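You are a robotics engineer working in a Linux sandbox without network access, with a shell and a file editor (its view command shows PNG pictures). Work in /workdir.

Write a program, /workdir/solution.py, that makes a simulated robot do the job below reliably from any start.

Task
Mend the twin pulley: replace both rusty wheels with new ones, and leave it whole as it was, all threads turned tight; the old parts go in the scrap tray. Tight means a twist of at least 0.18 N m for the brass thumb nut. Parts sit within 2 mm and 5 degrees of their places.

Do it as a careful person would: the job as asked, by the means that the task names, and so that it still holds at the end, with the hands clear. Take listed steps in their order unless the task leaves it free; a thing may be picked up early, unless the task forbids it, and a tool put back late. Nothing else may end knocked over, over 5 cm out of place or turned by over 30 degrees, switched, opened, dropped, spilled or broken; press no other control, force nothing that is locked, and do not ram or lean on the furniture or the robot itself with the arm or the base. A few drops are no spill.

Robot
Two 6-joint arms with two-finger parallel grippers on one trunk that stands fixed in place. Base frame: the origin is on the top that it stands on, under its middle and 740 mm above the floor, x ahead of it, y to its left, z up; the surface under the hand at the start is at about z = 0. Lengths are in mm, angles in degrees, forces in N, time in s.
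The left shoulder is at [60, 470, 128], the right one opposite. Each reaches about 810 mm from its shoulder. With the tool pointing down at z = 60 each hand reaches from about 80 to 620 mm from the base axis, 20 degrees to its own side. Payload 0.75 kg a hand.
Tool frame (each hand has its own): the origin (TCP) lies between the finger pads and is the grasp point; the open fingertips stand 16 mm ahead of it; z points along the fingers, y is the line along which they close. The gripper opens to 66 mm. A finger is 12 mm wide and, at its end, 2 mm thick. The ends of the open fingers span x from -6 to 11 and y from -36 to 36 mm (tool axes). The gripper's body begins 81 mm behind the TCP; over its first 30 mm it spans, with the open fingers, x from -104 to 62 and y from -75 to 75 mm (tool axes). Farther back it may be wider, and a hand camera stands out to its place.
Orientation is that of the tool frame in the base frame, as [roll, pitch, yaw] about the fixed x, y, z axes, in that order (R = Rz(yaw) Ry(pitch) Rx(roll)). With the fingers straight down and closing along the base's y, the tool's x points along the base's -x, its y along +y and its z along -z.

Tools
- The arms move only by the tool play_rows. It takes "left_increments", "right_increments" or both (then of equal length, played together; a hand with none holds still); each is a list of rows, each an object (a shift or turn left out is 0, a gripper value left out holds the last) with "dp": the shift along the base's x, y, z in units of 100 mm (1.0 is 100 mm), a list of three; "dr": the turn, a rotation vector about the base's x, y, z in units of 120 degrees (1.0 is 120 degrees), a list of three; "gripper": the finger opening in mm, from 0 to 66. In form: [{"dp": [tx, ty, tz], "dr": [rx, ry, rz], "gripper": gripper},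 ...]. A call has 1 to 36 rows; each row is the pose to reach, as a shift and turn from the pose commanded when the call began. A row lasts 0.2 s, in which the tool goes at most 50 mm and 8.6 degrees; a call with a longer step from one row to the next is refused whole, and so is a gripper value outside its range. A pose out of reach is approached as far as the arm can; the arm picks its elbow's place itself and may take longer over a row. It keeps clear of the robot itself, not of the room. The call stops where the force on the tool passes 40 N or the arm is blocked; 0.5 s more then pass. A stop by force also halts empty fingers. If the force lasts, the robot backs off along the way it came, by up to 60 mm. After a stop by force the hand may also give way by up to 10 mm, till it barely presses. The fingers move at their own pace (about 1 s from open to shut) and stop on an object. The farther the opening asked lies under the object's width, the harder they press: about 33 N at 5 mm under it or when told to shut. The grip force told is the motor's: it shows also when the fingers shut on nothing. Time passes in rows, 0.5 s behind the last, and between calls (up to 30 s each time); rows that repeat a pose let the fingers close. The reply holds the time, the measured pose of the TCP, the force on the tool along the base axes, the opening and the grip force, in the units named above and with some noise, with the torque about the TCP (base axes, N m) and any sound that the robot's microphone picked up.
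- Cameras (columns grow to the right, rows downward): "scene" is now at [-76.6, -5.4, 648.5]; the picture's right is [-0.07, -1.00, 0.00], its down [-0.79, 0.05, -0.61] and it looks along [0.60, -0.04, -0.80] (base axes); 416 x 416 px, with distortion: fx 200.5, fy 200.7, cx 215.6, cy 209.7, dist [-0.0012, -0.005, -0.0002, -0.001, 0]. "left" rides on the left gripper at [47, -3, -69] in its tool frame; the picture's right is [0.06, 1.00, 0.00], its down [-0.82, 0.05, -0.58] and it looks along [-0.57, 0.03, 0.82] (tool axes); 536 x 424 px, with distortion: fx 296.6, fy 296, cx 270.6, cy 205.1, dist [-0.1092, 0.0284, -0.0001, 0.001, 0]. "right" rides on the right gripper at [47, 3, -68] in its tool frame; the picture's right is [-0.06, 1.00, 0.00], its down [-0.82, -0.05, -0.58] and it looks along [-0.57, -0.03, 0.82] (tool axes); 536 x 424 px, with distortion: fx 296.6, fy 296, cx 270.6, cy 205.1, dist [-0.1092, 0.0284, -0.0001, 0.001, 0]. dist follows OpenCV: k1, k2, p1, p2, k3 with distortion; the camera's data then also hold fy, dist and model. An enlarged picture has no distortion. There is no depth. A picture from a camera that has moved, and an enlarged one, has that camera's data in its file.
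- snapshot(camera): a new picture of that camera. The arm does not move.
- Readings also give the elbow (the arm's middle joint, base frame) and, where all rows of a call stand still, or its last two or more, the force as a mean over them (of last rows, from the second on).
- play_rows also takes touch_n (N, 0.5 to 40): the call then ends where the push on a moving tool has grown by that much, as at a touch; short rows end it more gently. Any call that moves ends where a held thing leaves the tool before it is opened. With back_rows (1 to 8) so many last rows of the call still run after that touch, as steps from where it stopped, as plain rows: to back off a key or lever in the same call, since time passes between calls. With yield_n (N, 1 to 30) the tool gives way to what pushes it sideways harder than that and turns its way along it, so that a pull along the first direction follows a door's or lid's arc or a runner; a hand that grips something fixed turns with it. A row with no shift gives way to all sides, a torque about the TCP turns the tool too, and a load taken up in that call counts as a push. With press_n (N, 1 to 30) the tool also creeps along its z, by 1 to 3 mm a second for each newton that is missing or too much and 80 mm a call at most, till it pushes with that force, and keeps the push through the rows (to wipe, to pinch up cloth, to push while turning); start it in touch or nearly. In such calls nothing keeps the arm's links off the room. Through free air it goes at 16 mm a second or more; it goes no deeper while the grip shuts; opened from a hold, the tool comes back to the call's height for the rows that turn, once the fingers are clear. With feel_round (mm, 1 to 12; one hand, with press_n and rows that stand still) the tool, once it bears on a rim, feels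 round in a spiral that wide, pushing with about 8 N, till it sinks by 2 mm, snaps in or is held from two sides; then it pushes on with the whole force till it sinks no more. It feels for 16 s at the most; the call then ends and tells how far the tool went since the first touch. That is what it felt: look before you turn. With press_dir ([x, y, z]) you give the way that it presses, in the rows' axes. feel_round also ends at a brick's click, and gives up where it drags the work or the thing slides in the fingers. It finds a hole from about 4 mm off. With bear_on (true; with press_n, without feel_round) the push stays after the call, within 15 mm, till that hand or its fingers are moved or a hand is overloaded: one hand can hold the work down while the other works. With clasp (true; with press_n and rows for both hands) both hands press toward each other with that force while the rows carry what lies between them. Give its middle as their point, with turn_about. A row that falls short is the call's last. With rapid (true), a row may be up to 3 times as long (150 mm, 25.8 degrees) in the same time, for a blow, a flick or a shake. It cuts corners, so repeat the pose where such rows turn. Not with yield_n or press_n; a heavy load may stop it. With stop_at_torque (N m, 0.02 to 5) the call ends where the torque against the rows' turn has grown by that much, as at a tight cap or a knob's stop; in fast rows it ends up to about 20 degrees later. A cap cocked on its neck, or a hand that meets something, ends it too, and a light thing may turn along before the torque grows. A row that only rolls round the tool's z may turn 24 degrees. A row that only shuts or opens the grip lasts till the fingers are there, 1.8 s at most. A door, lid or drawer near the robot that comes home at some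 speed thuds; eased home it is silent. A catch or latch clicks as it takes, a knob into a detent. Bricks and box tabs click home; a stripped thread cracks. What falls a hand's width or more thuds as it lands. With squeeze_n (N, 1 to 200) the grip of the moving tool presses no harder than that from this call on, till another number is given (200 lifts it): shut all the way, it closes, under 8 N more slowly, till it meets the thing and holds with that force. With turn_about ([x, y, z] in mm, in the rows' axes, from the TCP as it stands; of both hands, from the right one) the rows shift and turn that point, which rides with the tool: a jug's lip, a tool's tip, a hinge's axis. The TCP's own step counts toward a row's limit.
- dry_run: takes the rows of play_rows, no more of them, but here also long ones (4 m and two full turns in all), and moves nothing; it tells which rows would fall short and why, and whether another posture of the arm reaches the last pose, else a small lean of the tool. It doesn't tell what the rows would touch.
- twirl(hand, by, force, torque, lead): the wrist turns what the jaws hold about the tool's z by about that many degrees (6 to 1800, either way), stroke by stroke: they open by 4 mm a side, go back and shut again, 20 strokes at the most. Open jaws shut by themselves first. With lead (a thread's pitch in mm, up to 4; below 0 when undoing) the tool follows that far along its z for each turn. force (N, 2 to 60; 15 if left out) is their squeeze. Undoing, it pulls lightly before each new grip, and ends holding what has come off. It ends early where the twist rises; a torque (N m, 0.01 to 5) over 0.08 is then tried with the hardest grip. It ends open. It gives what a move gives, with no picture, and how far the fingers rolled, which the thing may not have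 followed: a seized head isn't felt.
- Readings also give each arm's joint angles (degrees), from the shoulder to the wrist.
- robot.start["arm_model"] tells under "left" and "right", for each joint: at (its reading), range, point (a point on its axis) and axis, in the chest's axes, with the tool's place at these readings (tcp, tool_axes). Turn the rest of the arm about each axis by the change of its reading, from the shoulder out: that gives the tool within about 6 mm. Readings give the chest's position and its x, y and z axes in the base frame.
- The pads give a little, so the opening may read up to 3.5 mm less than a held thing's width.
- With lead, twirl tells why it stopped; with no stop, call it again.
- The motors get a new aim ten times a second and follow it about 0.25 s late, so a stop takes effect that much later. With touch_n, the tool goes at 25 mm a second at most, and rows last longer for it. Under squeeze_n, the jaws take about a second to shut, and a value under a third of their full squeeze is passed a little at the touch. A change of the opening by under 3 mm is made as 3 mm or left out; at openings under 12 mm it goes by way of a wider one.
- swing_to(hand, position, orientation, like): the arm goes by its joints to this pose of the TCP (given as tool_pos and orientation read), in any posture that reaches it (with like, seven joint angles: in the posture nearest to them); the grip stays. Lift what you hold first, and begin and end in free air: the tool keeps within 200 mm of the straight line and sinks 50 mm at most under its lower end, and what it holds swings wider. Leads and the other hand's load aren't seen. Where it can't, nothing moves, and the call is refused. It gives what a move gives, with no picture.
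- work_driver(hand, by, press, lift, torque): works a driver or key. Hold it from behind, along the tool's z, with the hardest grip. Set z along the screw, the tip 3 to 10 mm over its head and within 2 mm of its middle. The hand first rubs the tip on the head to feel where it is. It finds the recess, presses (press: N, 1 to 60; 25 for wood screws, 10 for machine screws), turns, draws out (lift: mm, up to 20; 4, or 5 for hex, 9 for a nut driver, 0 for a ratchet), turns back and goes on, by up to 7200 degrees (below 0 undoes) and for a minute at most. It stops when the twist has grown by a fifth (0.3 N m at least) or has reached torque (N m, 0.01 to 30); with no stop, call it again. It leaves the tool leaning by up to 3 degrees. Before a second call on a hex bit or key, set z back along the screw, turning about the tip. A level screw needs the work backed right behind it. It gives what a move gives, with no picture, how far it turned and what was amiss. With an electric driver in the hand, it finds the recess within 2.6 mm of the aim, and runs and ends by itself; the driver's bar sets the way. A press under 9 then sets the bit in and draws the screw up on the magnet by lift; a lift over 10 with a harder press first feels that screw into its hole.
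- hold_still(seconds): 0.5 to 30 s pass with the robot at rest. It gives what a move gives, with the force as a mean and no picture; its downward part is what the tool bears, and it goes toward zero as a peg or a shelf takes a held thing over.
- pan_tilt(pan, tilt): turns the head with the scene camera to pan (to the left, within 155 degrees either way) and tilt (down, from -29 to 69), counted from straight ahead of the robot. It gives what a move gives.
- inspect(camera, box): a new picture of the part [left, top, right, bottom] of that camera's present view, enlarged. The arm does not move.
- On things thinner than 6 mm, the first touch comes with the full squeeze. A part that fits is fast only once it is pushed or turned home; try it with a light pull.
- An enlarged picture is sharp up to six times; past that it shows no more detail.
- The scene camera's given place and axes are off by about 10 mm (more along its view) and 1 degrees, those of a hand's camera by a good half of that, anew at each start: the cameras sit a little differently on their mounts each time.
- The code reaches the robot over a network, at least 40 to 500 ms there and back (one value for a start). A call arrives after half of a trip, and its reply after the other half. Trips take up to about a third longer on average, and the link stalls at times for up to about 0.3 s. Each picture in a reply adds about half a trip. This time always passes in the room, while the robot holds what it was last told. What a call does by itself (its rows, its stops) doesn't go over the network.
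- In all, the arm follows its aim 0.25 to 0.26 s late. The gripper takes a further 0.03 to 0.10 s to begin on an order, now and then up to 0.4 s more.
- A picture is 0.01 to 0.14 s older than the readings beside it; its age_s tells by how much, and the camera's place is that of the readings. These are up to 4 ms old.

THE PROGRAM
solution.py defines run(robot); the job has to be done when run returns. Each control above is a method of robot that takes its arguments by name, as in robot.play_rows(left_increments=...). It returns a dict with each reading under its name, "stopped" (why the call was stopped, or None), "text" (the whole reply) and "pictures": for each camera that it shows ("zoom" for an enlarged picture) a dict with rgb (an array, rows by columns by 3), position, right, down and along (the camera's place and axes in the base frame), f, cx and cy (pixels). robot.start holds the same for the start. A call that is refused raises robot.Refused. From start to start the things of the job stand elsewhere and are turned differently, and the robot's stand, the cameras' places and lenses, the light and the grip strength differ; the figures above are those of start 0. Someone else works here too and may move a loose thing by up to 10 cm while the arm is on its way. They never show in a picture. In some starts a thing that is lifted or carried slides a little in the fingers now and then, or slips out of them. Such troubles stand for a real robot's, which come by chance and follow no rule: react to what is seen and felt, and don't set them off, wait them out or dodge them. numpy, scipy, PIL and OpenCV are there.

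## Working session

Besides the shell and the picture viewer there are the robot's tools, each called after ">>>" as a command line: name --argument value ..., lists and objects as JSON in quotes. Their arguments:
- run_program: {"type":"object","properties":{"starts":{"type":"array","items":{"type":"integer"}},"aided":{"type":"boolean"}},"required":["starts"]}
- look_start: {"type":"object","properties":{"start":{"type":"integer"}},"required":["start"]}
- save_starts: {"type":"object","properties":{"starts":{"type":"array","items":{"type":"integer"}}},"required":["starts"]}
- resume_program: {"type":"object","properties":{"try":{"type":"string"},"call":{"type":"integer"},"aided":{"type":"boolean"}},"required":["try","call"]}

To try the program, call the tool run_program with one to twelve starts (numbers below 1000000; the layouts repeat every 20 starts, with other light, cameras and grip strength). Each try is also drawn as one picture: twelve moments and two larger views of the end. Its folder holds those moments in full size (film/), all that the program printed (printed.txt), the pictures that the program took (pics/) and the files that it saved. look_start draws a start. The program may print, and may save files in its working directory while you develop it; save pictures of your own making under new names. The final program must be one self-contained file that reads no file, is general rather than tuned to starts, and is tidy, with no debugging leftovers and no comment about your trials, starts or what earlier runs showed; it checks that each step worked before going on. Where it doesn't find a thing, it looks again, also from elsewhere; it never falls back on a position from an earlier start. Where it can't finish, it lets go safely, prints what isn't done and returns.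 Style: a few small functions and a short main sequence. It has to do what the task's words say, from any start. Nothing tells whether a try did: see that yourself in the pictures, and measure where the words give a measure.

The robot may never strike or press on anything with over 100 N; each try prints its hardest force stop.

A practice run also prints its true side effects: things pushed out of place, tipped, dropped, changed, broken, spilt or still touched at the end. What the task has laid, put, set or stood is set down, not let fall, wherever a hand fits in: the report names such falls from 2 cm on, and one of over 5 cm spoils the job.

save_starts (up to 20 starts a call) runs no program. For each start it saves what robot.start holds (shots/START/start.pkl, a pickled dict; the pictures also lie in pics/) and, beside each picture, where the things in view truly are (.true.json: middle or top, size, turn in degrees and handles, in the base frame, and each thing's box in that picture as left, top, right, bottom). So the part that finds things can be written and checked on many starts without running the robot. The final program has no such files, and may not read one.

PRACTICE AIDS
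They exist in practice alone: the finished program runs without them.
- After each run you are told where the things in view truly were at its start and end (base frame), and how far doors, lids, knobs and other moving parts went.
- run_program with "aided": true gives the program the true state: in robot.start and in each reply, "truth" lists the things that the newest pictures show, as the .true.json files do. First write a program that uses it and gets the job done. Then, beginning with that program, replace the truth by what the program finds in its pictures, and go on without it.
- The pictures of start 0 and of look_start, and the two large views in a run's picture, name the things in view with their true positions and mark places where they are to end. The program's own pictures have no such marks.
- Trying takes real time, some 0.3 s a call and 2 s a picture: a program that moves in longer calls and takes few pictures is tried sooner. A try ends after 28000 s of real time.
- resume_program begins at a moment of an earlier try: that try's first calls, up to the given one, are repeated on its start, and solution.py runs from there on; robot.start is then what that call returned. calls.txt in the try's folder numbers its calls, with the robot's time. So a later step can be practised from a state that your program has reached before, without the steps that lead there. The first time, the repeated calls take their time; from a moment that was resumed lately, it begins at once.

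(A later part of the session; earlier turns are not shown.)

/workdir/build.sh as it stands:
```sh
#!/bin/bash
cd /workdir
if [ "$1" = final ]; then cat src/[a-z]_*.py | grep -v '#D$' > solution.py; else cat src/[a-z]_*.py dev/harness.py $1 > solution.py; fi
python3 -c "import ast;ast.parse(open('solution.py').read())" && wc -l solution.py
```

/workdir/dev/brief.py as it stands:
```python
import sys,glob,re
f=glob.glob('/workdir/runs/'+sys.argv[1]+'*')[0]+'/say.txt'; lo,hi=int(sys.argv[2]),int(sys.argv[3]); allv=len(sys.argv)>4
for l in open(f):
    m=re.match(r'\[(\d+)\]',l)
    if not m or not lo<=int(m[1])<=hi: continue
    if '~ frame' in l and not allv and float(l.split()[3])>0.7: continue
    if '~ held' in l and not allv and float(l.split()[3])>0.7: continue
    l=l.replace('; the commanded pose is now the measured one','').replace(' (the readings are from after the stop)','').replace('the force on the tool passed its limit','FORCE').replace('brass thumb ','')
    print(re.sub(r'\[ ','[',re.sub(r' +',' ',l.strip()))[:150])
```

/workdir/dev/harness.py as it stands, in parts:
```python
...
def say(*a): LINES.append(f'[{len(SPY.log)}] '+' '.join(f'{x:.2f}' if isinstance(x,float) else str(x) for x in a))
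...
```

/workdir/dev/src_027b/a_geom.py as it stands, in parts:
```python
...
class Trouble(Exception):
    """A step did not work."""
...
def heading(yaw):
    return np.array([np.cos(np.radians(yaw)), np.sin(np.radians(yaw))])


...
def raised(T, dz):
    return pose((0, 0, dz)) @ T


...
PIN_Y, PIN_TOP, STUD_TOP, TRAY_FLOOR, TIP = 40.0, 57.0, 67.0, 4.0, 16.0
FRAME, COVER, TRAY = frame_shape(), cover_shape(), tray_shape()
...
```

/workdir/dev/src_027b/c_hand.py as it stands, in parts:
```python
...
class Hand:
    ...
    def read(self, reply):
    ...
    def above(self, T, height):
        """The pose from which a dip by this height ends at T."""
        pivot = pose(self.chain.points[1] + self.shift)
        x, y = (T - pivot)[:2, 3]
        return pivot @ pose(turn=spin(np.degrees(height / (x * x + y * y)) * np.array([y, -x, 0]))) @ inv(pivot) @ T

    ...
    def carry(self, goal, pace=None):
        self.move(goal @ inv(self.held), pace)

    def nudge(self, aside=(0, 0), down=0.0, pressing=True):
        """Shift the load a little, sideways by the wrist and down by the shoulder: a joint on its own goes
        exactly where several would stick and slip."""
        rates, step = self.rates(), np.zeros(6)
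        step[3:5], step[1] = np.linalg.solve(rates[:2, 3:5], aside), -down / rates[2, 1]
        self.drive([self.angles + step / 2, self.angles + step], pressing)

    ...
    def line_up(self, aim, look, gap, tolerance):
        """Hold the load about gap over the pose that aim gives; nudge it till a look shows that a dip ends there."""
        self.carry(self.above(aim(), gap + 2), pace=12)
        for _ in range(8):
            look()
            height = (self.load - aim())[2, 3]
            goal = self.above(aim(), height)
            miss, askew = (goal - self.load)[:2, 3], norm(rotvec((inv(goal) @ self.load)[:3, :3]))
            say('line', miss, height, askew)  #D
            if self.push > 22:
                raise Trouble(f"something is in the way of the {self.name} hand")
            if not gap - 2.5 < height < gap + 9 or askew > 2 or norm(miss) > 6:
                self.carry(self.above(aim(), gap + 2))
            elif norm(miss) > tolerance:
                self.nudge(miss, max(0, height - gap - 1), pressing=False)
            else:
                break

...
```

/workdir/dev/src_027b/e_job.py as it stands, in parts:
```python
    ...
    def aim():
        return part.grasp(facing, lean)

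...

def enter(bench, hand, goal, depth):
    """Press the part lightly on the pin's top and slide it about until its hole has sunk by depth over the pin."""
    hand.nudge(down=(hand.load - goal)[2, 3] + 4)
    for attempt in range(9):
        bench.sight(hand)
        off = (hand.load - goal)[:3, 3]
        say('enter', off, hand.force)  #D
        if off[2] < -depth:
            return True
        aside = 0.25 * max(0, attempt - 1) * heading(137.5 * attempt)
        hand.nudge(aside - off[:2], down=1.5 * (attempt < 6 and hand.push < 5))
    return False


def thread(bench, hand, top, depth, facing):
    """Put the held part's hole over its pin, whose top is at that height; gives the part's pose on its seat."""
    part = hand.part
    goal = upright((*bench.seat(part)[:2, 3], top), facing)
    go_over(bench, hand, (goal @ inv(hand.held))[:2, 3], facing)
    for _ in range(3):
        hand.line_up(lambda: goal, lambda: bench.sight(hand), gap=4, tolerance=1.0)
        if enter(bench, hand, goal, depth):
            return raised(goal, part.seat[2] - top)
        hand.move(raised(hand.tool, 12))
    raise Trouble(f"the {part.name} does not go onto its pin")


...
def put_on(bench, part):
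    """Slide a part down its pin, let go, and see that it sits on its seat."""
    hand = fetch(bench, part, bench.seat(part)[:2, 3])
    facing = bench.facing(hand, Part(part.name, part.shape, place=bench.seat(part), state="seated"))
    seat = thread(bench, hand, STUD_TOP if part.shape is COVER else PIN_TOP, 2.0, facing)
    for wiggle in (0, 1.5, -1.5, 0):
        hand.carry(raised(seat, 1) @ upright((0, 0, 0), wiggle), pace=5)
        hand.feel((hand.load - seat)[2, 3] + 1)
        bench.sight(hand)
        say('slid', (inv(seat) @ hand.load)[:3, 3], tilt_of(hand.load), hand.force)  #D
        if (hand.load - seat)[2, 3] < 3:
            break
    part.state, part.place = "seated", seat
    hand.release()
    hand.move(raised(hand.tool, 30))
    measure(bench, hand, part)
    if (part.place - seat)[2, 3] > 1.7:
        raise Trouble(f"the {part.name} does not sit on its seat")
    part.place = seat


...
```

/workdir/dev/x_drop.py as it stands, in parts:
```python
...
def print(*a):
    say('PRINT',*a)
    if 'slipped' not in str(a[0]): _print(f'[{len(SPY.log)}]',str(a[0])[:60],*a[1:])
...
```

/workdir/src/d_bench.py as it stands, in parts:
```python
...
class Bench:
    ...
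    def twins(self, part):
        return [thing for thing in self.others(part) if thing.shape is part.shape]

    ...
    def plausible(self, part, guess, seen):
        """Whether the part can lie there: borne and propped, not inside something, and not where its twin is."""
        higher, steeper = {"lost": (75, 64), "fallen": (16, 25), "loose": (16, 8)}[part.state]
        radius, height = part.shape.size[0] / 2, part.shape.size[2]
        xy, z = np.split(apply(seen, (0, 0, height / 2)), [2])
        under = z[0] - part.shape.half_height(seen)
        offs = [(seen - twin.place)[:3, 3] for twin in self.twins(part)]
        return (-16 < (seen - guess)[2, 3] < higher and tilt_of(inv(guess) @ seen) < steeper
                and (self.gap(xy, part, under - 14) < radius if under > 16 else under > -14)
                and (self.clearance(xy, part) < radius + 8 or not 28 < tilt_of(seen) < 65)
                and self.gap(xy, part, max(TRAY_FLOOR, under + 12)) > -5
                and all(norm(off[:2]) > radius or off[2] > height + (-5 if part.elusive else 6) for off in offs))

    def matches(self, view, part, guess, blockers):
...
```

```bash
cd /workdir && python3 - <<'EOF'
p='src/e_job.py'
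s=open(p).read()
def sub(a,b):
    global s
    assert s.count(a)==1,a
    s=s.replace(a,b)
sub('''def enter(bench, hand, goal, depth):
    """Press''','''def sunk(hand, goal):
    """How far the held part has sunk over its pin from this pose on the pin's top; off the axis it counts for less."""
    off = (hand.load - goal)[:3, 3]
    return -off[2] - 2 * max(0, norm(off[:2]) - 1.5)


def enter(bench, hand, goal, depth):
    """Press''')
sub('''        off = (hand.load - goal)[:3, 3]
        say('enter', off, hand.force)  #D
        if off[2] < -depth:
            return True
        aside = 0.25 * max(0, attempt - 1) * heading(137.5 * attempt)
        hand.nudge(aside - off[:2], down''','''        say('enter', (hand.load - goal)[:3, 3], hand.force)  #D
        if sunk(hand, goal) > depth:
            return True
        aside = 0.25 * max(0, attempt - 1) * heading(137.5 * attempt)
        hand.nudge(aside - (hand.load - goal)[:2, 3], down''')
sub('''whose top is at that height; gives the part's pose on its seat."""''','''whose top is at that height; gives the part's pose at the top."""''')
sub('''            return raised(goal, part.seat[2] - top)
''','''            return goal
''')
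sub('''    seat = thread(bench, hand, STUD_TOP if part.shape is COVER else PIN_TOP, 2.0, facing)
''','''    top = thread(bench, hand, STUD_TOP if part.shape is COVER else PIN_TOP, 2.0, facing)
    seat = raised(top, part.seat[2] - top[2, 3])
''')
sub('''        if (hand.load - seat)[2, 3] < 3:
            break
''','''        if sunk(hand, top) < 1.5:
            raise Trouble(f"the {part.name} has missed its pin")
        if (hand.load - seat)[2, 3] < 3:
            break
''')
open(p,'w').write(s)
p='src/c_hand.py'
s=open(p).read()
sub('''        """Hold the load about gap over the pose that aim gives; nudge it till a look shows that a dip ends there."""
        self.carry(self.above(aim(), gap + 2), pace=12)
        for _ in range(8):
''','''        """Hold the load about gap over the pose that aim gives; nudge it till a look shows that a dip ends there.
        The longer that takes, the less exact it need be."""
        self.carry(self.above(aim(), gap + 2), pace=12)
        for slack in np.linspace(0.3, 2.2, 14).clip(1):
''')
sub("askew > 2 or norm(miss) > 6:","askew > 2 * slack or norm(miss) > 6:")
sub("elif norm(miss) > tolerance:","elif norm(miss) > tolerance * slack:")
open(p,'w').write(s)
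EOF
python3 -c "
import numpy as np;print(np.linspace(0.3, 2.2, 14).clip(1))"; for f in src/*.py; do grep -v '#D$' $f | awk 'length>120'; done
python3 dev/brief.py 027_start192 283 312 | cut -c1-200; echo; python3 dev/brief.py 027_start167 378 400 | cut -c1-200;  python3 dev/brief.py 027_start167 490 530 | cut -c1-200; echo;  python3 dev/brief.py 027_start186 461 700 | grep -v 'line\|nothing' | cut -c1-200
```

```text
[1.         1.         1.         1.         1.         1.03076923
 1.17692308 1.32307692 1.46923077 1.61538462 1.76153846 1.90769231
 2.05384615 2.2       ]
[283] felt 17.72 [-2.7 2.6 9.8]
[284] set down rusty wheel [342.5 276.4 4.5] -1.22 0.00 1.31 [1.5 -0.4 2.8]
[288] ~ spot rusty wheel 0.89 [0.3 0. 4.5] [0.2 -0.4 0. ]
[291] ~ spot new wheel 0.97 [7.7 -1.8 -1.5] [-0.2 0.1 -0. ]
[294] ~ spot new wheel loose nothing
[294] PRINT the new wheel is no longer under the hand
[297] ~ spot new wheel lost nothing
[301] ~ spot new wheel 0.97 [1.6 1.5 -2.2] [-0.4 -0.2 0. ]
[301] seen [208.6 -133.5 -2.2] 0.45 [([101.0, -112.0, 6.0], 0), ([207.0, -129.0, 6.0], 0), ([335.0, 282.0, 10.0], 0), ([332.0, 368.0, 10.0], 0)]
[303] ~ spot new wheel 0.95 [0.4 -0.3 0.8] [-0.7 -0. -0. ]
[303] seen [208.9 -133.8 -1.4] 0.69 [([101.0, -112.0, 6.0], 0), ([207.0, -129.0, 6.0], 0), ([335.0, 282.0, 10.0], 0), ([332.0, 368.0, 10.0], 0)]
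[305] ~ spot new wheel 0.97 [-0.2 -0.4 0.3] [-0.5 -0.6 0. ]
[305] seen [208.7 -134.1 -1.1] 0.72 [([101.0, -112.0, 6.0], 0), ([207.0, -129.0, 6.0], 0), ([335.0, 282.0, 10.0], 0), ([332.0, 368.0, 10.0], 0)]
[308] ~ spot new wheel 0.89 [-0. 0.2 1.4] [-0.6 -0.1 -0. ]
[308] seen [208.7 -133.9 0.4] 0.64 [([101.0, -112.0, 6.0], 0), ([207.0, -129.0, 6.0], 0), ([335.0, 282.0, 10.0], 0), ([332.0, 368.0, 10.0], 0)]
[309] line [0.9 1.5] 23.27 0.32

[378] slid [2.1 0. -2.7] 0.23 [1.8 4.9 2.2]
[381] ~ measure steel collar 0.76 [-0. 0. 0.1] [-0.5 -0.3 0. ]
[385] ~ spot steel collar 1.00 [-0. 0.3 -2.6] [0.1 -0.1 -0. ]
[388] ~ spot steel collar loose nothing
[388] PRINT the steel collar is no longer under the hand
[391] ~ spot steel collar lost nothing
[395] ~ spot steel collar 1.00 [0.4 1.4 -5. ] [-0.2 -1.2 -0. ]
[395] seen [190.3 207.6 -5. ] 1.23 [([199.0, 210.0, 4.0], 0), ([290.0, -20.0, 44.0], 0)]
[397] ~ spot steel collar 0.87 [-1.4 1.4 4.2] [-0.1 -1.3 -0. ]
[397] seen [190.5 209.6 -0.8] 1.33 [([199.0, 210.0, 4.0], 0), ([290.0, -20.0, 44.0], 0)]
[399] ~ spot steel collar 0.87 [-0.3 0.8 1.9] [5.1 -2. 0. ]
[399] seen [190.8 210.4 1.2] 5.50 [([199.0, 210.0, 4.0], 0), ([290.0, -20.0, 44.0], 0)]
[490] ~ spot nut 0.99 [-0.3 0.4 -0. ] [-0.1 0.5 0. ]
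[490] line [0.7 -0.7] 9.48 0.57
[496] take nut 28.60 [3.6 -0.3 18.7] [-0.2 -0.3 4.5]
[497] stopped stopped in row 7 (left hand): the held thing left the tool []
[498] PRINT the nut slipped in the left hand
[500] ~ spot nut 1.00 [-3.8 -17.2 0.4] [-0.6 -1.1 -0. ]
[500] seen [167.9 136.1 0.4] 1.24 [([177.0, 136.0, 7.0], 0)]
[502] ~ spot nut 0.96 [-0.4 0.7 -0. ] [-0.9 -0.5 0. ]
[502] seen [168.5 136.9 0.4] 1.04 [([177.0, 136.0, 7.0], 0)]
[504] ~ spot nut 0.92 [-0.1 -0.2 -0.2] [-0.6 -0.1 0. ]
[504] seen [168.3 137. 0.3] 0.61 [([177.0, 136.0, 7.0], 0)]
[507] ~ spot nut 0.96 [-0.7 0.8 1. ] [-0.4 1.3 0. ]
[507] seen [168.9 137.9 1.3] 1.40 [([177.0, 136.0, 7.0], 0)]
[509] ~ spot nut 0.96 [-0.4 0.1 -0. ] [-0.1 1.4 0. ]
[509] seen [169. 138.2 1.3] 1.41 [([177.0, 136.0, 7.0], 0)]
[509] line [0.4 -0.3] 24.00 0.36
[519] take nut 29.10 [4.3 0.5 20.9] [-0.3 -1.1 2.9]
[524] line [-0.3 -1.3] 1.77 0.32
[526] line [-0.1 -0.5] 1.97 0.31
[528] enter [-0.1 -0. -3. ] [2.7 -8.1 -1.1]
[528] held [3.7 0.2 22.1] 1.49 1.38
[529] felt 2.94 [0.1 1.5 5.5]

[461] PRINT the steel collar is nowhere to be seen
[471] ~ spot steel collar 0.65 [-3.6 -0.2 6.3] [-6.1 21.1 -1.1]
[471] seen [340.4 112. 56.3] 0.71 [([343.0, 113.0, 56.0], 50), ([340.0, 30.0, 44.0], 0)]
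[497] PRINT the steel collar is nowhere to be seen
[507] ~ spot steel collar 0.80 [-7.1 -1. 1.2] [-14.2 49.7 -1.4]
[507] seen [340.2 113.5 50.1] 30.44 [([343.0, 113.0, 56.0], 50), ([340.0, 30.0, 44.0], 0)]
[528] ~ spot steel collar 0.77 [-27.9 2.7 49.6] [5.1 11.3 -0.5]
[528] seen [341.4 23.7 49.6] 12.35 [([343.0, 113.0, 56.0], 50), ([340.0, 30.0, 44.0], 0)]
[531] ~ spot steel collar 0.91 [-3.6 -4.2 -3.9] [-4.9 -8.5 -0. ]
[531] seen [337.7 28.1 46.1] 2.75 [([340.0, 30.0, 44.0], 0)]
[552] ~ spot steel collar 0.90 [-28.5 -1.3 43.1] [-0.9 0.7 0. ]
[552] seen [337.6 24.3 43.1] 1.18 [([340.0, 30.0, 44.0], 0)]
[554] ~ spot steel collar 0.82 [-3.3 -0.9 2. ] [-0.9 -0.2 -0. ]
[554] seen [336.9 27.6 45. ] 0.93 [([340.0, 30.0, 44.0], 0)]
[557] PRINT the steel collar is no longer under the hand
[592] PRINT the steel collar is nowhere to be seen
[624] ~ spot steel collar 0.73 [-45.8 4.4 49.7] [19.5 16.2 0.2]
[624] seen [343.9 111.5 49.7] 25.35 [([343.0, 113.0, 56.0], 50), ([340.0, 30.0, 44.0], 0)]
[626] ~ spot steel collar 0.87 [-1.6 0.7 2.3] [-12.2 -4.7 -0.1]
[626] seen [343.8 112.3 52.5] 13.60 [([343.0, 113.0, 56.0], 50), ([340.0, 30.0, 44.0], 0)]
[628] ~ spot steel collar 0.84 [0.5 0.9 -0.1] [7.2 -6.1 0. ]
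[628] seen [344.7 111.8 52.4] 15.52 [([343.0, 113.0, 56.0], 50), ([340.0, 30.0, 44.0], 0)]
[631] ~ spot steel collar 0.61 [0.6 -2.4 -0.8] [-13.5 7.3 0. ]
[631] seen [342.5 111.4 50.9] 12.58 [([343.0, 113.0, 56.0], 50), ([340.0, 30.0, 44.0], 0)]
[640] take steel collar 21.70 [3.1 -1.5 15.9] [0.8 -1.8 -0.6]
[643] ~ held 0.47 [0.2 -1.6 1.2] [0.3 -1.5 0. ]
[645] ~ held 0.37 [-3.9 1.1 -1.1] [-0.2 -0.4 0. ]
[647] PRINT the steel collar slipped in the left hand
[653] ~ held 0.67 [-0.3 0.6 0. ] [-0.1 0. -0. ]
[657] felt 16.60 [-1.1 -1.1 7. ]
[658] set down steel collar [339.9 232.5 5.6] 1.05 0.00 4.67 [-0.5 -0.3 5.2]
[662] ~ spot steel collar 0.86 [9.1 -3.4 10.9] [-70.7 69. 70. ]
[662] seen [344.7 224. 10.9] 90.59 [([349.0, 230.0, 11.0], 90), ([340.0, 30.0, 44.0], 0)]
[664] ~ spot steel collar 0.77 [0.5 -1.8 -0.7] [-1.4 0.2 0. ]
[664] seen [345.6 222.4 10.4] 90.79 [([349.0, 230.0, 11.0], 90), ([340.0, 30.0, 44.0], 0)]
[666] ~ spot steel collar 0.75 [-0.3 0.3 -0. ] [1.9 -0.2 -0. ]
[666] seen [345.3 222.5 10.7] 90.55 [([349.0, 230.0, 11.0], 90), ([340.0, 30.0, 44.0], 0)]
[669] ~ spot steel collar 0.98 [-1.7 -0.6 1.3] [1.3 0.1 -0. ]
[669] seen [346.6 223.2 12.4] 90.66 [([349.0, 230.0, 11.0], 90), ([340.0, 30.0, 44.0], 0)]
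[680] take steel collar 20.10 [-0.4 1.6 8.8] [0.7 -0.2 0.6]
[688] felt 14.23 [-2.5 2.7 11.1]
[689] set down steel collar [513.2 335.3 11.2] 8.74 -52.63 37.10 [-1.4 1.1 5.5]
[693] ~ spot steel collar 0.87 [3.1 0.8 1.6] [1.2 3.6 -0. ]
[693] seen [513.3 338.6 1.6] 3.79 [([513.0, 345.0, 4.0], 180), ([340.0, 30.0, 44.0], 0)]
[696] ~ spot steel collar 0.86 [0.2 0.5 0.7] [3.5 3.3 0. ]
[696] seen [513. 339.1 2.3] 4.83 [([513.0, 345.0, 4.0], 180), ([340.0, 30.0, 44.0], 0)]
```

```bash
cd /workdir && python3 - <<'EOF'
p='src/d_bench.py'
s=open(p).read()
def sub(a,b):
    global s
    assert s.count(a)==1,a
    s=s.replace(a,b)
sub('''        offs = [(seen - twin.place)[:3, 3] for twin in self.twins(part)]
        return (-16''','''        return (-16''')
sub('''                and all(norm(off[:2]) > radius or off[2] > height + (-5 if part.elusive else 6) for off in offs))
''','''                and all(apart_from(twin) for twin in self.twins(part)))
''')
sub('''and not where its twin is."""
''','''and not where its twin is."""
        def apart_from(twin):
            off, may_lie_on_it = (seen - twin.place)[:3, 3], part.elusive and twin.state != "seated"
            return norm(off[:2]) > radius or off[2] > height + (-5 if may_lie_on_it else 6)

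''')
open(p,'w').write(s)
EOF
sed -n '/def plausible/,/def matches/p' src/d_bench.py; ./build.sh; cp -r src dev/src_028
```

```text
    def plausible(self, part, guess, seen):
        """Whether the part can lie there: borne and propped, not inside something, and not where its twin is."""
        def apart_from(twin):
            off, may_lie_on_it = (seen - twin.place)[:3, 3], part.elusive and twin.state != "seated"
            return norm(off[:2]) > radius or off[2] > height + (-5 if may_lie_on_it else 6)

        higher, steeper = {"lost": (75, 64), "fallen": (16, 25), "loose": (16, 8)}[part.state]
        radius, height = part.shape.size[0] / 2, part.shape.size[2]
        xy, z = np.split(apply(seen, (0, 0, height / 2)), [2])
        under = z[0] - part.shape.half_height(seen)
        return (-16 < (seen - guess)[2, 3] < higher and tilt_of(inv(guess) @ seen) < steeper
                and (self.gap(xy, part, under - 14) < radius if under > 16 else under > -14)
                and (self.clearance(xy, part) < radius + 8 or not 28 < tilt_of(seen) < 65)
                and self.gap(xy, part, max(TRAY_FLOOR, under + 12)) > -5
                and all(apart_from(twin) for twin in self.twins(part)))

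    def matches(self, view, part, guess, blockers):
1530 solution.py
```

>>> run_program --starts '[186,200,201,202,203,204,205,206,207,208,209,210]' --aided true

```text
start 186: the program ran to its end; ended at 831 s after 591 calls; force stops 0; side effects: none; picture: runs/028_start186/film.png
truly, at the start (base frame, mm): new wheel middle [363.0, -149.0, 6.0], turned -42.0 degrees; new wheel middle [154.0, 27.0, 6.0], turned 163.0 degrees; pulley cover plate middle [340.0, 70.0, 53.0], turned -90.0 degrees; brass thumb nut middle [340.0, 70.0, 64.0], turned -90.0 degrees; rusty wheel middle [340.0, 110.0, 34.0], turned -90.0 degrees; rusty wheel middle [340.0, 30.0, 34.0], turned -90.0 degrees; scrap tray top [330.0, 380.0, 4.0], turned -90.0 degrees; leaflet middle [535.0, -43.0, 133.0], turned -89.0 degrees; scrap tray middle [330.0, 380.0, 14.0], turned -90.0 degrees
truly, at the end (base frame, mm): new wheel middle [340.0, 30.0, 34.0], turned -44.0 degrees; new wheel middle [340.0, 110.0, 34.0], turned 153.0 degrees; pulley cover plate middle [340.0, 70.0, 53.0], turned -90.0 degrees; brass thumb nut middle [340.0, 70.0, 63.0], turned -35.0 degrees; rusty wheel middle [333.0, 332.0, 10.0], turned -91.0 degrees; rusty wheel middle [331.0, 414.0, 10.0], turned -91.0 degrees; scrap tray top [330.0, 380.0, 4.0], turned -90.0 degrees; scrap tray middle [330.0, 380.0, 14.0], turned -90.0 degrees
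[589] the brass thumb nut is tightened with 0.34 N m

start 200: the program ran to its end; ended at 805 s after 604 calls; force stops 0; side effects: none; picture: runs/028_start200/film.png
truly, at the start (base frame, mm): new wheel middle [276.0, -268.0, 6.0], turned -166.0 degrees; new wheel middle [141.0, -208.0, 6.0], turned -126.0 degrees; pulley cover plate middle [290.0, -80.0, 53.0], turned -90.0 degrees; brass thumb nut middle [290.0, -80.0, 64.0], turned -90.0 degrees; rusty wheel middle [290.0, -40.0, 34.0], turned -90.0 degrees; rusty wheel middle [290.0, -120.0, 34.0], turned -90.0 degrees; scrap tray top [280.0, 230.0, 4.0], turned -90.0 degrees; leaflet middle [529.0, -85.0, 133.0], turned -88.0 degrees; scrap tray middle [280.0, 230.0, 14.0], turned -90.0 degrees
truly, at the end (base frame, mm): new wheel middle [290.0, -120.0, 34.0], turned -116.0 degrees; steel collar middle [290.0, -40.0, 44.0], turned -103.0 degrees; new wheel middle [290.0, -40.0, 34.0], turned -106.0 degrees; steel collar middle [290.0, -120.0, 44.0], turned -92.0 degrees; pulley cover plate middle [290.0, -80.0, 53.0], turned -90.0 degrees; brass thumb nut middle [290.0, -80.0, 63.0], turned -36.0 degrees; rusty wheel middle [279.0, 185.0, 10.0], turned -90.0 degrees; rusty wheel middle [281.0, 261.0, 10.0], turned -122.0 degrees; scrap tray top [280.0, 230.0, 4.0], turned -90.0 degrees; scrap tray middle [280.0, 230.0, 14.0], turned -90.0 degrees
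[602] the brass thumb nut is tightened with 0.33 N m

start 201: the program ran to its end; ended at 764 s after 589 calls; force stops 0; side effects: none; picture: runs/028_start201/film.png
truly, at the start (base frame, mm): new wheel middle [301.0, -316.0, 6.0], turned 97.0 degrees; new wheel middle [221.0, -216.0, 6.0], turned 111.0 degrees; pulley cover plate middle [290.0, 20.0, 53.0], turned -90.0 degrees; brass thumb nut middle [290.0, 20.0, 64.0], turned -90.0 degrees; rusty wheel middle [290.0, 60.0, 34.0], turned -90.0 degrees; rusty wheel middle [290.0, -20.0, 34.0], turned -90.0 degrees; scrap tray top [280.0, 330.0, 4.0], turned -90.0 degrees; leaflet middle [569.0, -46.0, 133.0], turned -91.0 degrees; scrap tray middle [280.0, 330.0, 14.0], turned -90.0 degrees
truly, at the end (base frame, mm): new wheel middle [290.0, -20.0, 34.0], turned 157.0 degrees; new wheel middle [290.0, 60.0, 34.0], turned 109.0 degrees; steel collar middle [290.0, -20.0, 44.0], turned -88.0 degrees; pulley cover plate middle [290.0, 20.0, 53.0], turned -90.0 degrees; brass thumb nut middle [290.0, 20.0, 63.0], turned -35.0 degrees; rusty wheel middle [279.0, 284.0, 10.0], turned -89.0 degrees; rusty wheel middle [278.0, 366.0, 10.0], turned -92.0 degrees; scrap tray top [280.0, 330.0, 4.0], turned -90.0 degrees; scrap tray middle [280.0, 330.0, 14.0], turned -90.0 degrees
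[587] the brass thumb nut is tightened with 0.39 N m

start 202: the program ran to its end; ended at 816 s after 656 calls; force stops 0; side effects: none; picture: runs/028_start202/film.png
truly, at the start (base frame, mm): new wheel middle [295.0, -340.0, 6.0], turned -172.0 degrees; new wheel middle [226.0, -261.0, 6.0], turned 148.0 degrees; pulley cover plate middle [240.0, -30.0, 53.0], turned -90.0 degrees; brass thumb nut middle [240.0, -30.0, 64.0], turned -90.0 degrees; rusty wheel middle [240.0, 10.0, 34.0], turned -90.0 degrees; rusty wheel middle [240.0, -70.0, 34.0], turned -90.0 degrees; scrap tray top [230.0, 280.0, 4.0], turned -90.0 degrees; leaflet middle [515.0, -62.0, 133.0], turned -74.0 degrees; scrap tray middle [230.0, 280.0, 14.0], turned -90.0 degrees
truly, at the end (base frame, mm): new wheel middle [240.0, -70.0, 34.0], turned -110.0 degrees; steel collar middle [240.0, 10.0, 44.0], turned -89.0 degrees; new wheel middle [240.0, 10.0, 34.0], turned -172.0 degrees; steel collar middle [240.0, -70.0, 44.0], turned -90.0 degrees; pulley cover plate middle [240.0, -30.0, 53.0], turned -90.0 degrees; brass thumb nut middle [240.0, -30.0, 63.0], turned -44.0 degrees; rusty wheel middle [226.0, 239.0, 10.0], turned -88.0 degrees; rusty wheel middle [227.0, 321.0, 10.0], turned -110.0 degrees; scrap tray top [228.0, 280.0, 4.0], turned -90.0 degrees; scrap tray middle [228.0, 280.0, 14.0], turned -90.0 degrees
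[654] the brass thumb nut is tightened with 0.43 N m

start 203: the program ran to its end; ended at 856 s after 592 calls; force stops 0; side effects: none; picture: runs/028_start203/film.png
truly, at the start (base frame, mm): new wheel middle [137.0, -105.0, 6.0], turned 121.0 degrees; new wheel middle [261.0, -276.0, 6.0], turned -115.0 degrees; pulley cover plate middle [240.0, -80.0, 53.0], turned -90.0 degrees; brass thumb nut middle [240.0, -80.0, 64.0], turned -90.0 degrees; rusty wheel middle [240.0, -40.0, 34.0], turned -90.0 degrees; rusty wheel middle [240.0, -120.0, 34.0], turned -90.0 degrees; scrap tray top [230.0, 230.0, 4.0], turned -90.0 degrees; leaflet middle [502.0, -30.0, 133.0], turned -95.0 degrees; scrap tray middle [230.0, 230.0, 14.0], turned -90.0 degrees
truly, at the end (base frame, mm): new wheel middle [240.0, -40.0, 34.0], turned 134.0 degrees; steel collar middle [240.0, -40.0, 44.0], turned -90.0 degrees; new wheel middle [240.0, -120.0, 34.0], turned -62.0 degrees; steel collar middle [240.0, -120.0, 44.0], turned -89.0 degrees; pulley cover plate middle [240.0, -80.0, 53.0], turned -90.0 degrees; brass thumb nut middle [240.0, -80.0, 63.0], turned -36.0 degrees; rusty wheel middle [237.0, 181.0, 10.0], turned -95.0 degrees; rusty wheel middle [230.0, 271.0, 10.0], turned -110.0 degrees; scrap tray top [231.0, 230.0, 4.0], turned -90.0 degrees; scrap tray middle [231.0, 230.0, 14.0], turned -90.0 degrees
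[590] the brass thumb nut is tightened with 0.35 N m

start 204: the program ran to its end; ended at 777 s after 625 calls; force stops 0; side effects: none; picture: runs/028_start204/film.png
truly, at the start (base frame, mm): new wheel middle [405.0, -347.0, 6.0], turned -100.0 degrees; new wheel middle [141.0, -304.0, 6.0], turned 153.0 degrees; pulley cover plate middle [340.0, -30.0, 53.0], turned -90.0 degrees; brass thumb nut middle [340.0, -30.0, 64.0], turned -90.0 degrees; rusty wheel middle [340.0, 10.0, 34.0], turned -90.0 degrees; rusty wheel middle [340.0, -70.0, 34.0], turned -90.0 degrees; scrap tray top [330.0, 280.0, 4.0], turned -90.0 degrees; leaflet middle [592.0, -55.0, 133.0], turned -107.0 degrees; scrap tray middle [330.0, 280.0, 14.0], turned -90.0 degrees
truly, at the end (base frame, mm): new wheel middle [340.0, -70.0, 34.0], turned -26.0 degrees; steel collar middle [340.0, 10.0, 44.0], turned -91.0 degrees; new wheel middle [340.0, 10.0, 34.0], turned -175.0 degrees; steel collar middle [340.0, -70.0, 44.0], turned -93.0 degrees; pulley cover plate middle [340.0, -30.0, 53.0], turned -90.0 degrees; brass thumb nut middle [340.0, -30.0, 63.0], turned -42.0 degrees; rusty wheel middle [336.0, 237.0, 10.0], turned -90.0 degrees; rusty wheel middle [324.0, 317.0, 10.0], turned -130.0 degrees; scrap tray top [328.0, 280.0, 4.0], turned -90.0 degrees; scrap tray middle [328.0, 280.0, 14.0], turned -90.0 degrees
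[623] the brass thumb nut is tightened with 0.36 N m

start 205: the program ran to its end; ended at 778 s after 634 calls; force stops 0; side effects: none; picture: runs/028_start205/film.png
truly, at the start (base frame, mm): new wheel middle [189.0, -32.0, 6.0], turned 54.0 degrees; new wheel middle [295.0, -272.0, 6.0], turned -42.0 degrees; pulley cover plate middle [290.0, 20.0, 53.0], turned -90.0 degrees; brass thumb nut middle [290.0, 20.0, 64.0], turned -90.0 degrees; rusty wheel middle [290.0, 60.0, 34.0], turned -90.0 degrees; rusty wheel middle [290.0, -20.0, 34.0], turned -90.0 degrees; scrap tray top [280.0, 330.0, 4.0], turned -90.0 degrees; leaflet middle [541.0, 55.0, 133.0], turned -83.0 degrees; scrap tray middle [280.0, 330.0, 14.0], turned -90.0 degrees
truly, at the end (base frame, mm): new wheel middle [290.0, 60.0, 34.0], turned 44.0 degrees; new wheel middle [290.0, -20.0, 34.0], turned 14.0 degrees; steel collar middle [290.0, -20.0, 44.0], turned -94.0 degrees; pulley cover plate middle [290.0, 20.0, 53.0], turned -90.0 degrees; brass thumb nut middle [290.0, 20.0, 63.0], turned -36.0 degrees; rusty wheel middle [287.0, 280.0, 10.0], turned -90.0 degrees; rusty wheel middle [283.0, 367.0, 10.0], turned -80.0 degrees; scrap tray top [280.0, 330.0, 4.0], turned -90.0 degrees; scrap tray middle [280.0, 330.0, 14.0], turned -90.0 degrees
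[330] the new wheel slipped in the left hand
[442] the cover plate is no longer under the hand
[632] the brass thumb nut is tightened with 0.34 N m

start 206: the program ran to its end; ended at 740 s after 627 calls; force stops 0; side effects: none; picture: runs/028_start206/film.png
truly, at the start (base frame, mm): new wheel middle [363.0, -149.0, 6.0], turned -42.0 degrees; new wheel middle [154.0, 27.0, 6.0], turned 163.0 degrees; pulley cover plate middle [340.0, 70.0, 53.0], turned -90.0 degrees; brass thumb nut middle [340.0, 70.0, 64.0], turned -90.0 degrees; rusty wheel middle [340.0, 110.0, 34.0], turned -90.0 degrees; rusty wheel middle [340.0, 30.0, 34.0], turned -90.0 degrees; scrap tray top [330.0, 380.0, 4.0], turned -90.0 degrees; leaflet middle [535.0, -43.0, 133.0], turned -89.0 degrees; scrap tray middle [330.0, 380.0, 14.0], turned -90.0 degrees
truly, at the end (base frame, mm): new wheel middle [340.0, 30.0, 34.0], turned -91.0 degrees; new wheel middle [340.0, 110.0, 34.0], turned 153.0 degrees; pulley cover plate middle [340.0, 70.0, 53.0], turned -90.0 degrees; brass thumb nut middle [340.0, 70.0, 63.0], turned -43.0 degrees; rusty wheel middle [334.0, 341.0, 10.0], turned -91.0 degrees; rusty wheel middle [329.0, 421.0, 10.0], turned -91.0 degrees; scrap tray top [330.0, 380.0, 4.0], turned -90.0 degrees; scrap tray middle [330.0, 380.0, 14.0], turned -90.0 degrees
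[625] the brass thumb nut is tightened with 0.41 N m

start 207: the program ran to its end; ended at 903 s after 648 calls; force stops 0; side effects: none; picture: runs/028_start207/film.png
truly, at the start (base frame, mm): new wheel middle [260.0, -345.0, 6.0], turned 161.0 degrees; new wheel middle [252.0, -155.0, 6.0], turned -140.0 degrees; pulley cover plate middle [290.0, 20.0, 53.0], turned -90.0 degrees; brass thumb nut middle [290.0, 20.0, 64.0], turned -90.0 degrees; rusty wheel middle [290.0, 60.0, 34.0], turned -90.0 degrees; rusty wheel middle [290.0, -20.0, 34.0], turned -90.0 degrees; scrap tray top [280.0, 330.0, 4.0], turned -90.0 degrees; leaflet middle [484.0, 54.0, 133.0], turned -90.0 degrees; scrap tray middle [280.0, 330.0, 14.0], turned -90.0 degrees
truly, at the end (base frame, mm): new wheel middle [290.0, -20.0, 34.0], turned -138.0 degrees; new wheel middle [290.0, 60.0, 34.0], turned -130.0 degrees; pulley cover plate middle [290.0, 20.0, 53.0], turned -90.0 degrees; brass thumb nut middle [290.0, 20.0, 63.0], turned -156.0 degrees; rusty wheel middle [281.0, 290.0, 10.0], turned -90.0 degrees; rusty wheel middle [282.0, 371.0, 10.0], turned -93.0 degrees; scrap tray top [280.0, 330.0, 4.0], turned -90.0 degrees; scrap tray middle [280.0, 330.0, 14.0], turned -90.0 degrees
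[133] the brass thumb nut slipped in the left hand
[646] the brass thumb nut is tightened with 0.41 N m

start 208: the program ran to its end; ended at 942 s after 618 calls; force stops 0; side effects: none; picture: runs/028_start208/film.png
truly, at the start (base frame, mm): new wheel middle [127.0, -79.0, 6.0], turned -118.0 degrees; new wheel middle [205.0, -298.0, 6.0], turned -138.0 degrees; pulley cover plate middle [240.0, -80.0, 53.0], turned -90.0 degrees; brass thumb nut middle [240.0, -80.0, 64.0], turned -90.0 degrees; rusty wheel middle [240.0, -40.0, 34.0], turned -90.0 degrees; rusty wheel middle [240.0, -120.0, 34.0], turned -90.0 degrees; scrap tray top [230.0, 230.0, 4.0], turned -90.0 degrees; leaflet middle [531.0, -79.0, 133.0], turned -102.0 degrees; scrap tray middle [230.0, 230.0, 14.0], turned -90.0 degrees
truly, at the end (base frame, mm): new wheel middle [240.0, -40.0, 34.0], turned -73.0 degrees; steel collar middle [240.0, -40.0, 44.0], turned -94.0 degrees; new wheel middle [240.0, -120.0, 34.0], turned -104.0 degrees; steel collar middle [240.0, -120.0, 44.0], turned -90.0 degrees; pulley cover plate middle [240.0, -80.0, 53.0], turned -90.0 degrees; brass thumb nut middle [240.0, -80.0, 63.0], turned -44.0 degrees; rusty wheel middle [227.0, 192.0, 10.0], turned -88.0 degrees; rusty wheel middle [231.0, 272.0, 10.0], turned -109.0 degrees; scrap tray top [229.0, 230.0, 4.0], turned -90.0 degrees; scrap tray middle [229.0, 230.0, 14.0], turned -90.0 degrees
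[616] the brass thumb nut is tightened with 0.38 N m

start 209: the program ran to its end; ended at 847 s after 636 calls; force stops 0; side effects: none; picture: runs/028_start209/film.png
truly, at the start (base frame, mm): new wheel middle [328.0, -219.0, 6.0], turned 74.0 degrees; new wheel middle [260.0, -307.0, 6.0], turned 51.0 degrees; pulley cover plate middle [340.0, -30.0, 53.0], turned -90.0 degrees; brass thumb nut middle [340.0, -30.0, 64.0], turned -90.0 degrees; rusty wheel middle [340.0, 10.0, 34.0], turned -90.0 degrees; rusty wheel middle [340.0, -70.0, 34.0], turned -90.0 degrees; scrap tray top [330.0, 280.0, 4.0], turned -90.0 degrees; scrap tray middle [330.0, 280.0, 14.0], turned -90.0 degrees; leaflet middle [601.0, -37.0, 133.0], turned -100.0 degrees
truly, at the end (base frame, mm): new wheel middle [340.0, 10.0, 34.0], turned 124.0 degrees; steel collar middle [340.0, 10.0, 44.0], turned -90.0 degrees; new wheel middle [340.0, -70.0, 34.0], turned 103.0 degrees; steel collar middle [340.0, -70.0, 44.0], turned -90.0 degrees; pulley cover plate middle [340.0, -30.0, 53.0], turned -90.0 degrees; brass thumb nut middle [340.0, -30.0, 63.0], turned -34.0 degrees; rusty wheel middle [332.0, 242.0, 10.0], turned -89.0 degrees; rusty wheel middle [326.0, 323.0, 10.0], turned -133.0 degrees; scrap tray top [327.0, 280.0, 4.0], turned -89.0 degrees; scrap tray middle [327.0, 280.0, 14.0], turned -89.0 degrees
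[414] the cover plate is no longer under the hand
[634] the brass thumb nut is tightened with 0.33 N m

start 210: the program ran to its end; ended at 708 s after 577 calls; force stops 0; side effects: none; picture: runs/028_start210/film.png
truly, at the start (base frame, mm): new wheel middle [142.0, -340.0, 6.0], turned -57.0 degrees; new wheel middle [247.0, -269.0, 6.0], turned 62.0 degrees; pulley cover plate middle [190.0, -80.0, 53.0], turned -90.0 degrees; brass thumb nut middle [190.0, -80.0, 64.0], turned -90.0 degrees; rusty wheel middle [190.0, -40.0, 34.0], turned -90.0 degrees; rusty wheel middle [190.0, -120.0, 34.0], turned -90.0 degrees; scrap tray top [180.0, 230.0, 4.0], turned -90.0 degrees; leaflet middle [430.0, -180.0, 133.0], turned -89.0 degrees; scrap tray middle [180.0, 230.0, 14.0], turned -90.0 degrees
truly, at the end (base frame, mm): new wheel middle [190.0, -120.0, 34.0], turned -25.0 degrees; steel collar middle [190.0, -40.0, 44.0], turned -93.0 degrees; new wheel middle [190.0, -40.0, 34.0], turned 103.0 degrees; steel collar middle [190.0, -120.0, 44.0], turned -87.0 degrees; pulley cover plate middle [190.0, -80.0, 53.0], turned -90.0 degrees; brass thumb nut middle [190.0, -80.0, 63.0], turned -46.0 degrees; rusty wheel middle [177.0, 187.0, 10.0], turned -91.0 degrees; rusty wheel middle [176.0, 268.0, 10.0], turned 167.0 degrees; scrap tray top [177.0, 230.0, 4.0], turned -90.0 degrees; leaflet middle [430.0, -180.0, 133.0], turned -89.0 degrees; scrap tray middle [177.0, 230.0, 14.0], turned -90.0 degrees
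[575] the brass thumb nut is tightened with 0.34 N m
```

```bash
cd /workdir && python3 dev/brief.py 028_start207 118 175 | grep -v 'line' | cut -c1-200; echo ...; python3 dev/brief.py 028_start207 490 650 | grep -v 'line' | cut -c1-200
```

```text
[119] ~ measure nut 0.91 [0. -0. 1.2] [-0.2 0.9 0. ]
[119] nut height 63.59 [([290.0, 20.0, 70.0], 0)]
[125] take nut 28.30 [2.6 0.1 20. ] [-0.6 2.5 2.5]
[130] pulled 74.57 [0.3 0.2 -2.1]
[132] stopped stopped in row 11 (left hand): the held thing left the tool []
[133] PRINT the nut slipped in the left hand
[135] ~ spot nut 0.87 [-66.7 29. 3.7] [2.1 -4.1 -0. ]
[135] seen [190.4 149.2 3.7] 4.59 [([198.0, 149.0, 7.0], 0)]
[137] ~ spot nut 0.94 [0.4 2.1 -2.5] [-1.4 1. 0. ]
[137] seen [191.4 150.8 1.2] 1.73 [([198.0, 149.0, 7.0], 0)]
[139] ~ spot nut 0.92 [0.4 -0.1 -0.6] [-0.9 -0.1 -0. ]
[139] seen [191.9 150.5 0.6] 0.90 [([198.0, 149.0, 7.0], 0)]
[141] ~ spot nut 0.96 [-0.2 0. 0.3] [-0.6 0.5 0. ]
[141] seen [191.7 150.7 0.8] 0.72 [([198.0, 149.0, 7.0], 0)]
[144] ~ spot nut 0.95 [-0.1 1. 1. ] [0.3 1.3 0. ]
[144] seen [192.4 151.6 1.9] 1.32 [([198.0, 149.0, 7.0], 0)]
[146] ~ spot nut 0.97 [-0.4 0.2 0.3] [0.5 1.2 -0. ]
[146] seen [192.3 151.8 2.1] 1.34 [([198.0, 149.0, 7.0], 0)]
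[156] take nut 28.30 [4. -0.2 19.7] [0.4 -1. 2.2]
[164] felt 13.50 [0.3 -0.2 6.5]
[165] set down nut [186.4 145.1 1.5] 0.00 0.00 2.02 [-0.1 -1.6 5.2]
[169] ~ spot nut 0.97 [0.4 -1.4 0.6] [-0. 0. 0.]
...
[497] enter [1.2 -2.5 -0.5] [0. 0.9 3.4]
[499] enter [0.8 -2. -0.4] [0. -0.6 5.8]
[501] enter [0.1 1. -3.4] [0.9 -1.8 0.7]
[501] held [2.9 0.1 20.4] 1.19 1.33
[503] felt 2.93 [0.2 0.4 7.2]
[508] felt -9.91 [3.1 -3.8 -19.7]
[510] pulled 62.90 [1.7 -1.5 -8.1]
[517] ~ measure nut 0.84 [0. 0. 0.3] [-1.1 1. 0. ]
[517] nut height 63.78 [([290.0, 20.0, 70.0], 0)]
[524] take nut 28.60 [3.8 0.5 19. ] [-0.2 0.6 2.2]
[529] ~ measure nut 0.86 [0. 0. -0.8] [-0.7 0.8 0. ]
[529] nut height 63.01 [([290.0, 20.0, 69.0], 0)]
[537] take nut 28.80 [2.6 0.5 17.9] [-2.7 4.8 3. ]
[542] ~ measure nut 0.84 [0. 0. -1.3] [-0.9 0.8 0. ]
[542] nut height 61.69 [([290.0, 20.0, 68.0], 0)]
[558] take nut 28.30 [2.3 0.5 18.8] [-1.7 2.6 1.3]
[563] ~ measure nut 0.87 [0. 0. -1.] [-0.8 0.7 0. ]
[563] nut height 60.71 [([290.0, 20.0, 67.0], 0)]
[574] take nut 28.80 [2.5 0.5 20. ] [-0.4 1.8 -0.6]
[579] ~ measure nut 0.87 [0. 0. -1.4] [-0.7 0.6 0. ]
[579] nut height 59.35 [([290.0, 20.0, 65.0], 0)]
[585] take nut 28.80 [1.3 0.4 20.3] [-1.5 0.9 3.3]
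[590] ~ measure nut 0.82 [0. 0. -1.4] [-1. 0.5 0. ]
[590] nut height 58.00 [([290.0, 20.0, 64.0], 0)]
[602] take nut 28.30 [2. 0.3 20.2] [0.4 -0.8 -1.2]
[603] twist 3 -0.01 28.30 [111.0]
[604] twist 6 -0.01 28.30 [108.0]
[605] twist 18 0.01 28.30 [96.0]
[606] twist 30 -0.02 28.30 [84.0]
[607] twist 42 0.03 28.30 [71.0]
[608] twist 54 0.00 28.30 [59.0]
[609] twist 66 0.02 28.30 [47.0]
[610] twist 78 0.01 28.30 [35.0]
[611] twist 90 -0.03 28.30 [23.0]
[612] twist 102 0.03 28.30 [10.0]
[613] twist 114 0.01 28.30 [-2.0]
[614] twist 126 -0.01 28.30 [-14.0]
[615] twist 138 0.02 28.30 [-26.0]
[616] twist 150 0.01 28.30 [-38.0]
[617] twist 162 -0.02 28.30 [-50.0]
[618] twist 174 0.02 28.30 [-62.0]
[619] twist 186 0.01 28.30 [-74.0]
[620] twist 198 -0.01 28.30 [-86.0]
[621] twist 210 0.00 28.30 [-98.0]
[622] twist 222 -0.02 28.30 [-110.0]
[623] twist 234 0.05 28.30 [-122.0]
[624] twist 246 -0.03 28.30 [-134.0]
[625] twist 258 0.18 28.30 [-146.0]
[626] twist 261 0.20 28.30 [-149.0]
[627] twist 264 0.25 28.30 [-152.0]
[628] twist 267 0.35 28.30 [-154.0]
[632] ~ measure nut 0.84 [0. 0. -0.8] [-0.6 0.5 0. ]
[632] nut height 57.21 [([290.0, 20.0, 63.0], 0)]
[644] take nut 28.60 [3.7 0.3 20.2] [-3.4 3.4 1.7]
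[645] twist 3 0.41 28.60 [-156.0]
[646] PRINT the nut is tightened with 0.41 N m
```

View /workdir/runs/028_start207/film.png

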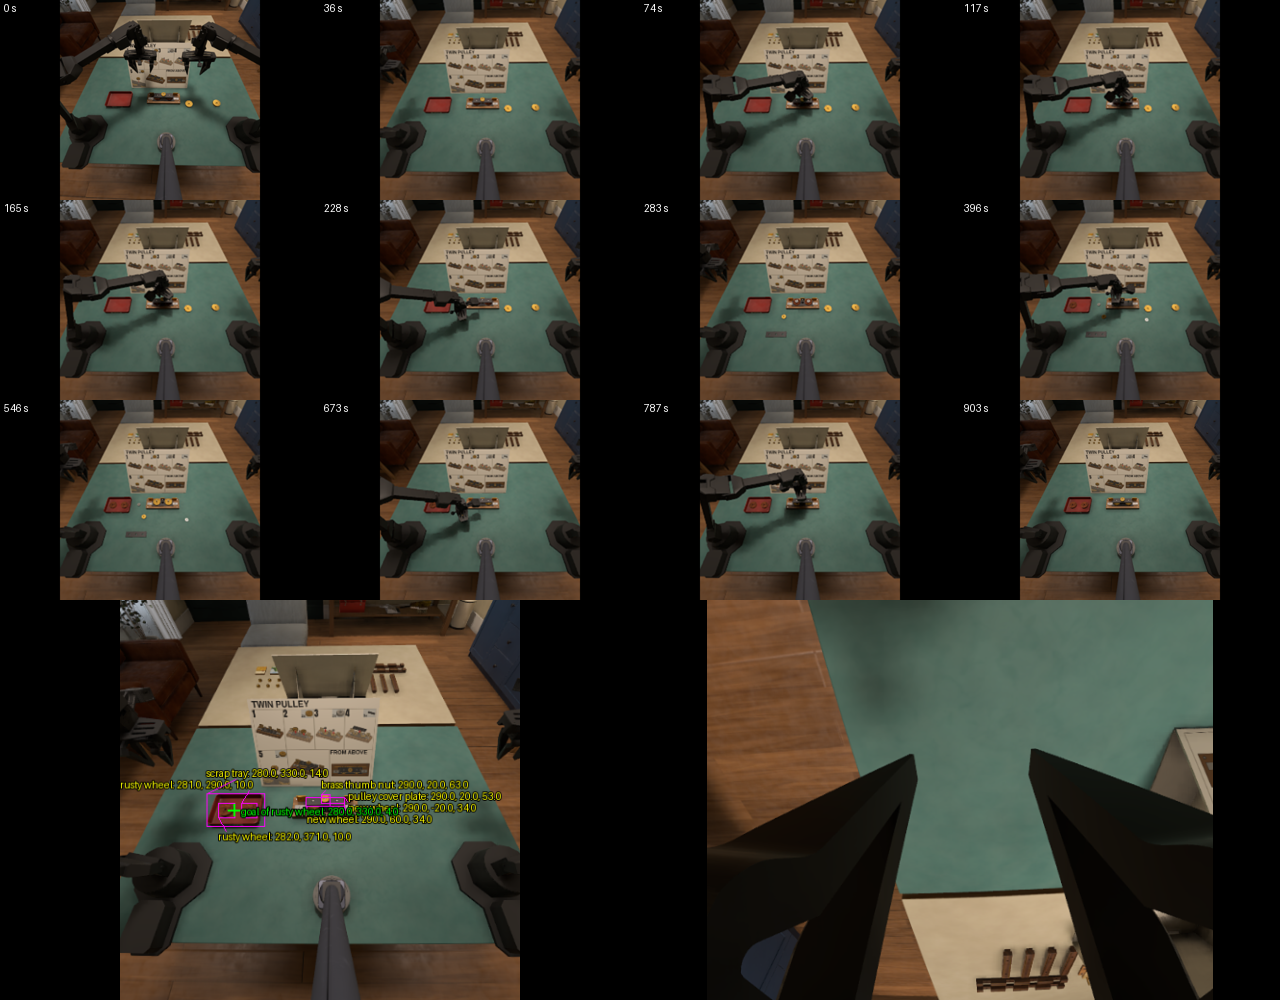

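```bash
cd /workdir && ./build.sh final && grep -n 'say(\|SPY\|NOTES\|#D\|[^.]trace(\|open(\|truth\|pickle\|TODO' solution.py; grep -n '#' solution.py; awk 'length>120' solution.py; python3 - <<'EOF'
import ast,builtins,re
src=open('/workdir/solution.py').read()
t=ast.parse(src)
defs=set();uses={}
for n in ast.walk(t):
    if isinstance(n,(ast.FunctionDef,ast.ClassDef)): defs.add(n.name)
for d in sorted(defs):
    c=len(re.findall(r'\b'+d+r'\b',src))
    if c<2: print('unused',d)
# names
stored=set(n.id for n in ast.walk(t) if isinstance(n,ast.Name) and isinstance(n.ctx,ast.Store))|defs|set(a.arg for n in ast.walk(t) if isinstance(n,ast.arguments) for a in n.args+n.kwonlyargs+([n.vararg] if n.vararg else [])+([n.kwarg] if n.kwarg else []))
imports=set((a.asname or a.name) for n in ast.walk(t) if isinstance(n,(ast.Import,ast.ImportFrom)) for a in n.names)
loaded=set(n.id for n in ast.walk(t) if isinstance(n,ast.Name) and isinstance(n.ctx,ast.Load))
print('undefined',loaded-stored-imports-set(dir(builtins)))
print('never loaded',(stored|imports)-loaded-set(n.attr for n in ast.walk(t) if isinstance(n,ast.Attribute)))
# unused locals per function
for f in ast.walk(t):
    if isinstance(f,ast.FunctionDef):
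        st=set(n.id for n in ast.walk(f) if isinstance(n,ast.Name) and isinstance(n.ctx,ast.Store))|set(a.arg for a in f.args.args)
        ld=set(n.id for n in ast.walk(f) if isinstance(n,ast.Name) and isinstance(n.ctx,ast.Load))
        u=st-ld-{'_','self','cls'}
        if u: print(f.name,u)
print(sorted(((f.end_lineno-f.lineno+1,f.name) for f in ast.walk(t) if isinstance(f,ast.FunctionDef)),reverse=True)[:8], len([f for f in ast.walk(t) if isinstance(f,ast.FunctionDef)]))
attrs_st=set(n.attr for n in ast.walk(t) if isinstance(n,ast.Attribute) and isinstance(n.ctx,ast.Store))
attrs_ld=set(n.attr for n in ast.walk(t) if isinstance(n,ast.Attribute) and isinstance(n.ctx,ast.Load))
print('attrs unused',attrs_st-attrs_ld)
EOF
```

```text
1464 solution.py
271:    def trace(self, T, edges):
20:# ---------------------------------------------------------------- poses
84:# ---------------------------------------------------------------- shapes
231:# ---------------------------------------------------------------- pictures
412:# ---------------------------------------------------------------- the arms
706:# ---------------------------------------------------------------- the bench and what lies on it
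1035:# ---------------------------------------------------------------- getting one's bearings
1101:# ---------------------------------------------------------------- handling
1217:# ---------------------------------------------------------------- the steps for wheels, collars and cover
1264:# ---------------------------------------------------------------- the steps for the nut
1350:# ---------------------------------------------------------------- trouble, and the job
undefined {'trouble'}
never loaded {'__init__', '_'}
[(21, 'put_on'), (21, 'play'), (19, 'set_down'), (19, 'fit'), (18, 'recover'), (18, 'locate'), (18, 'grip'), (18, 'approach')] 154
attrs unused set()
```

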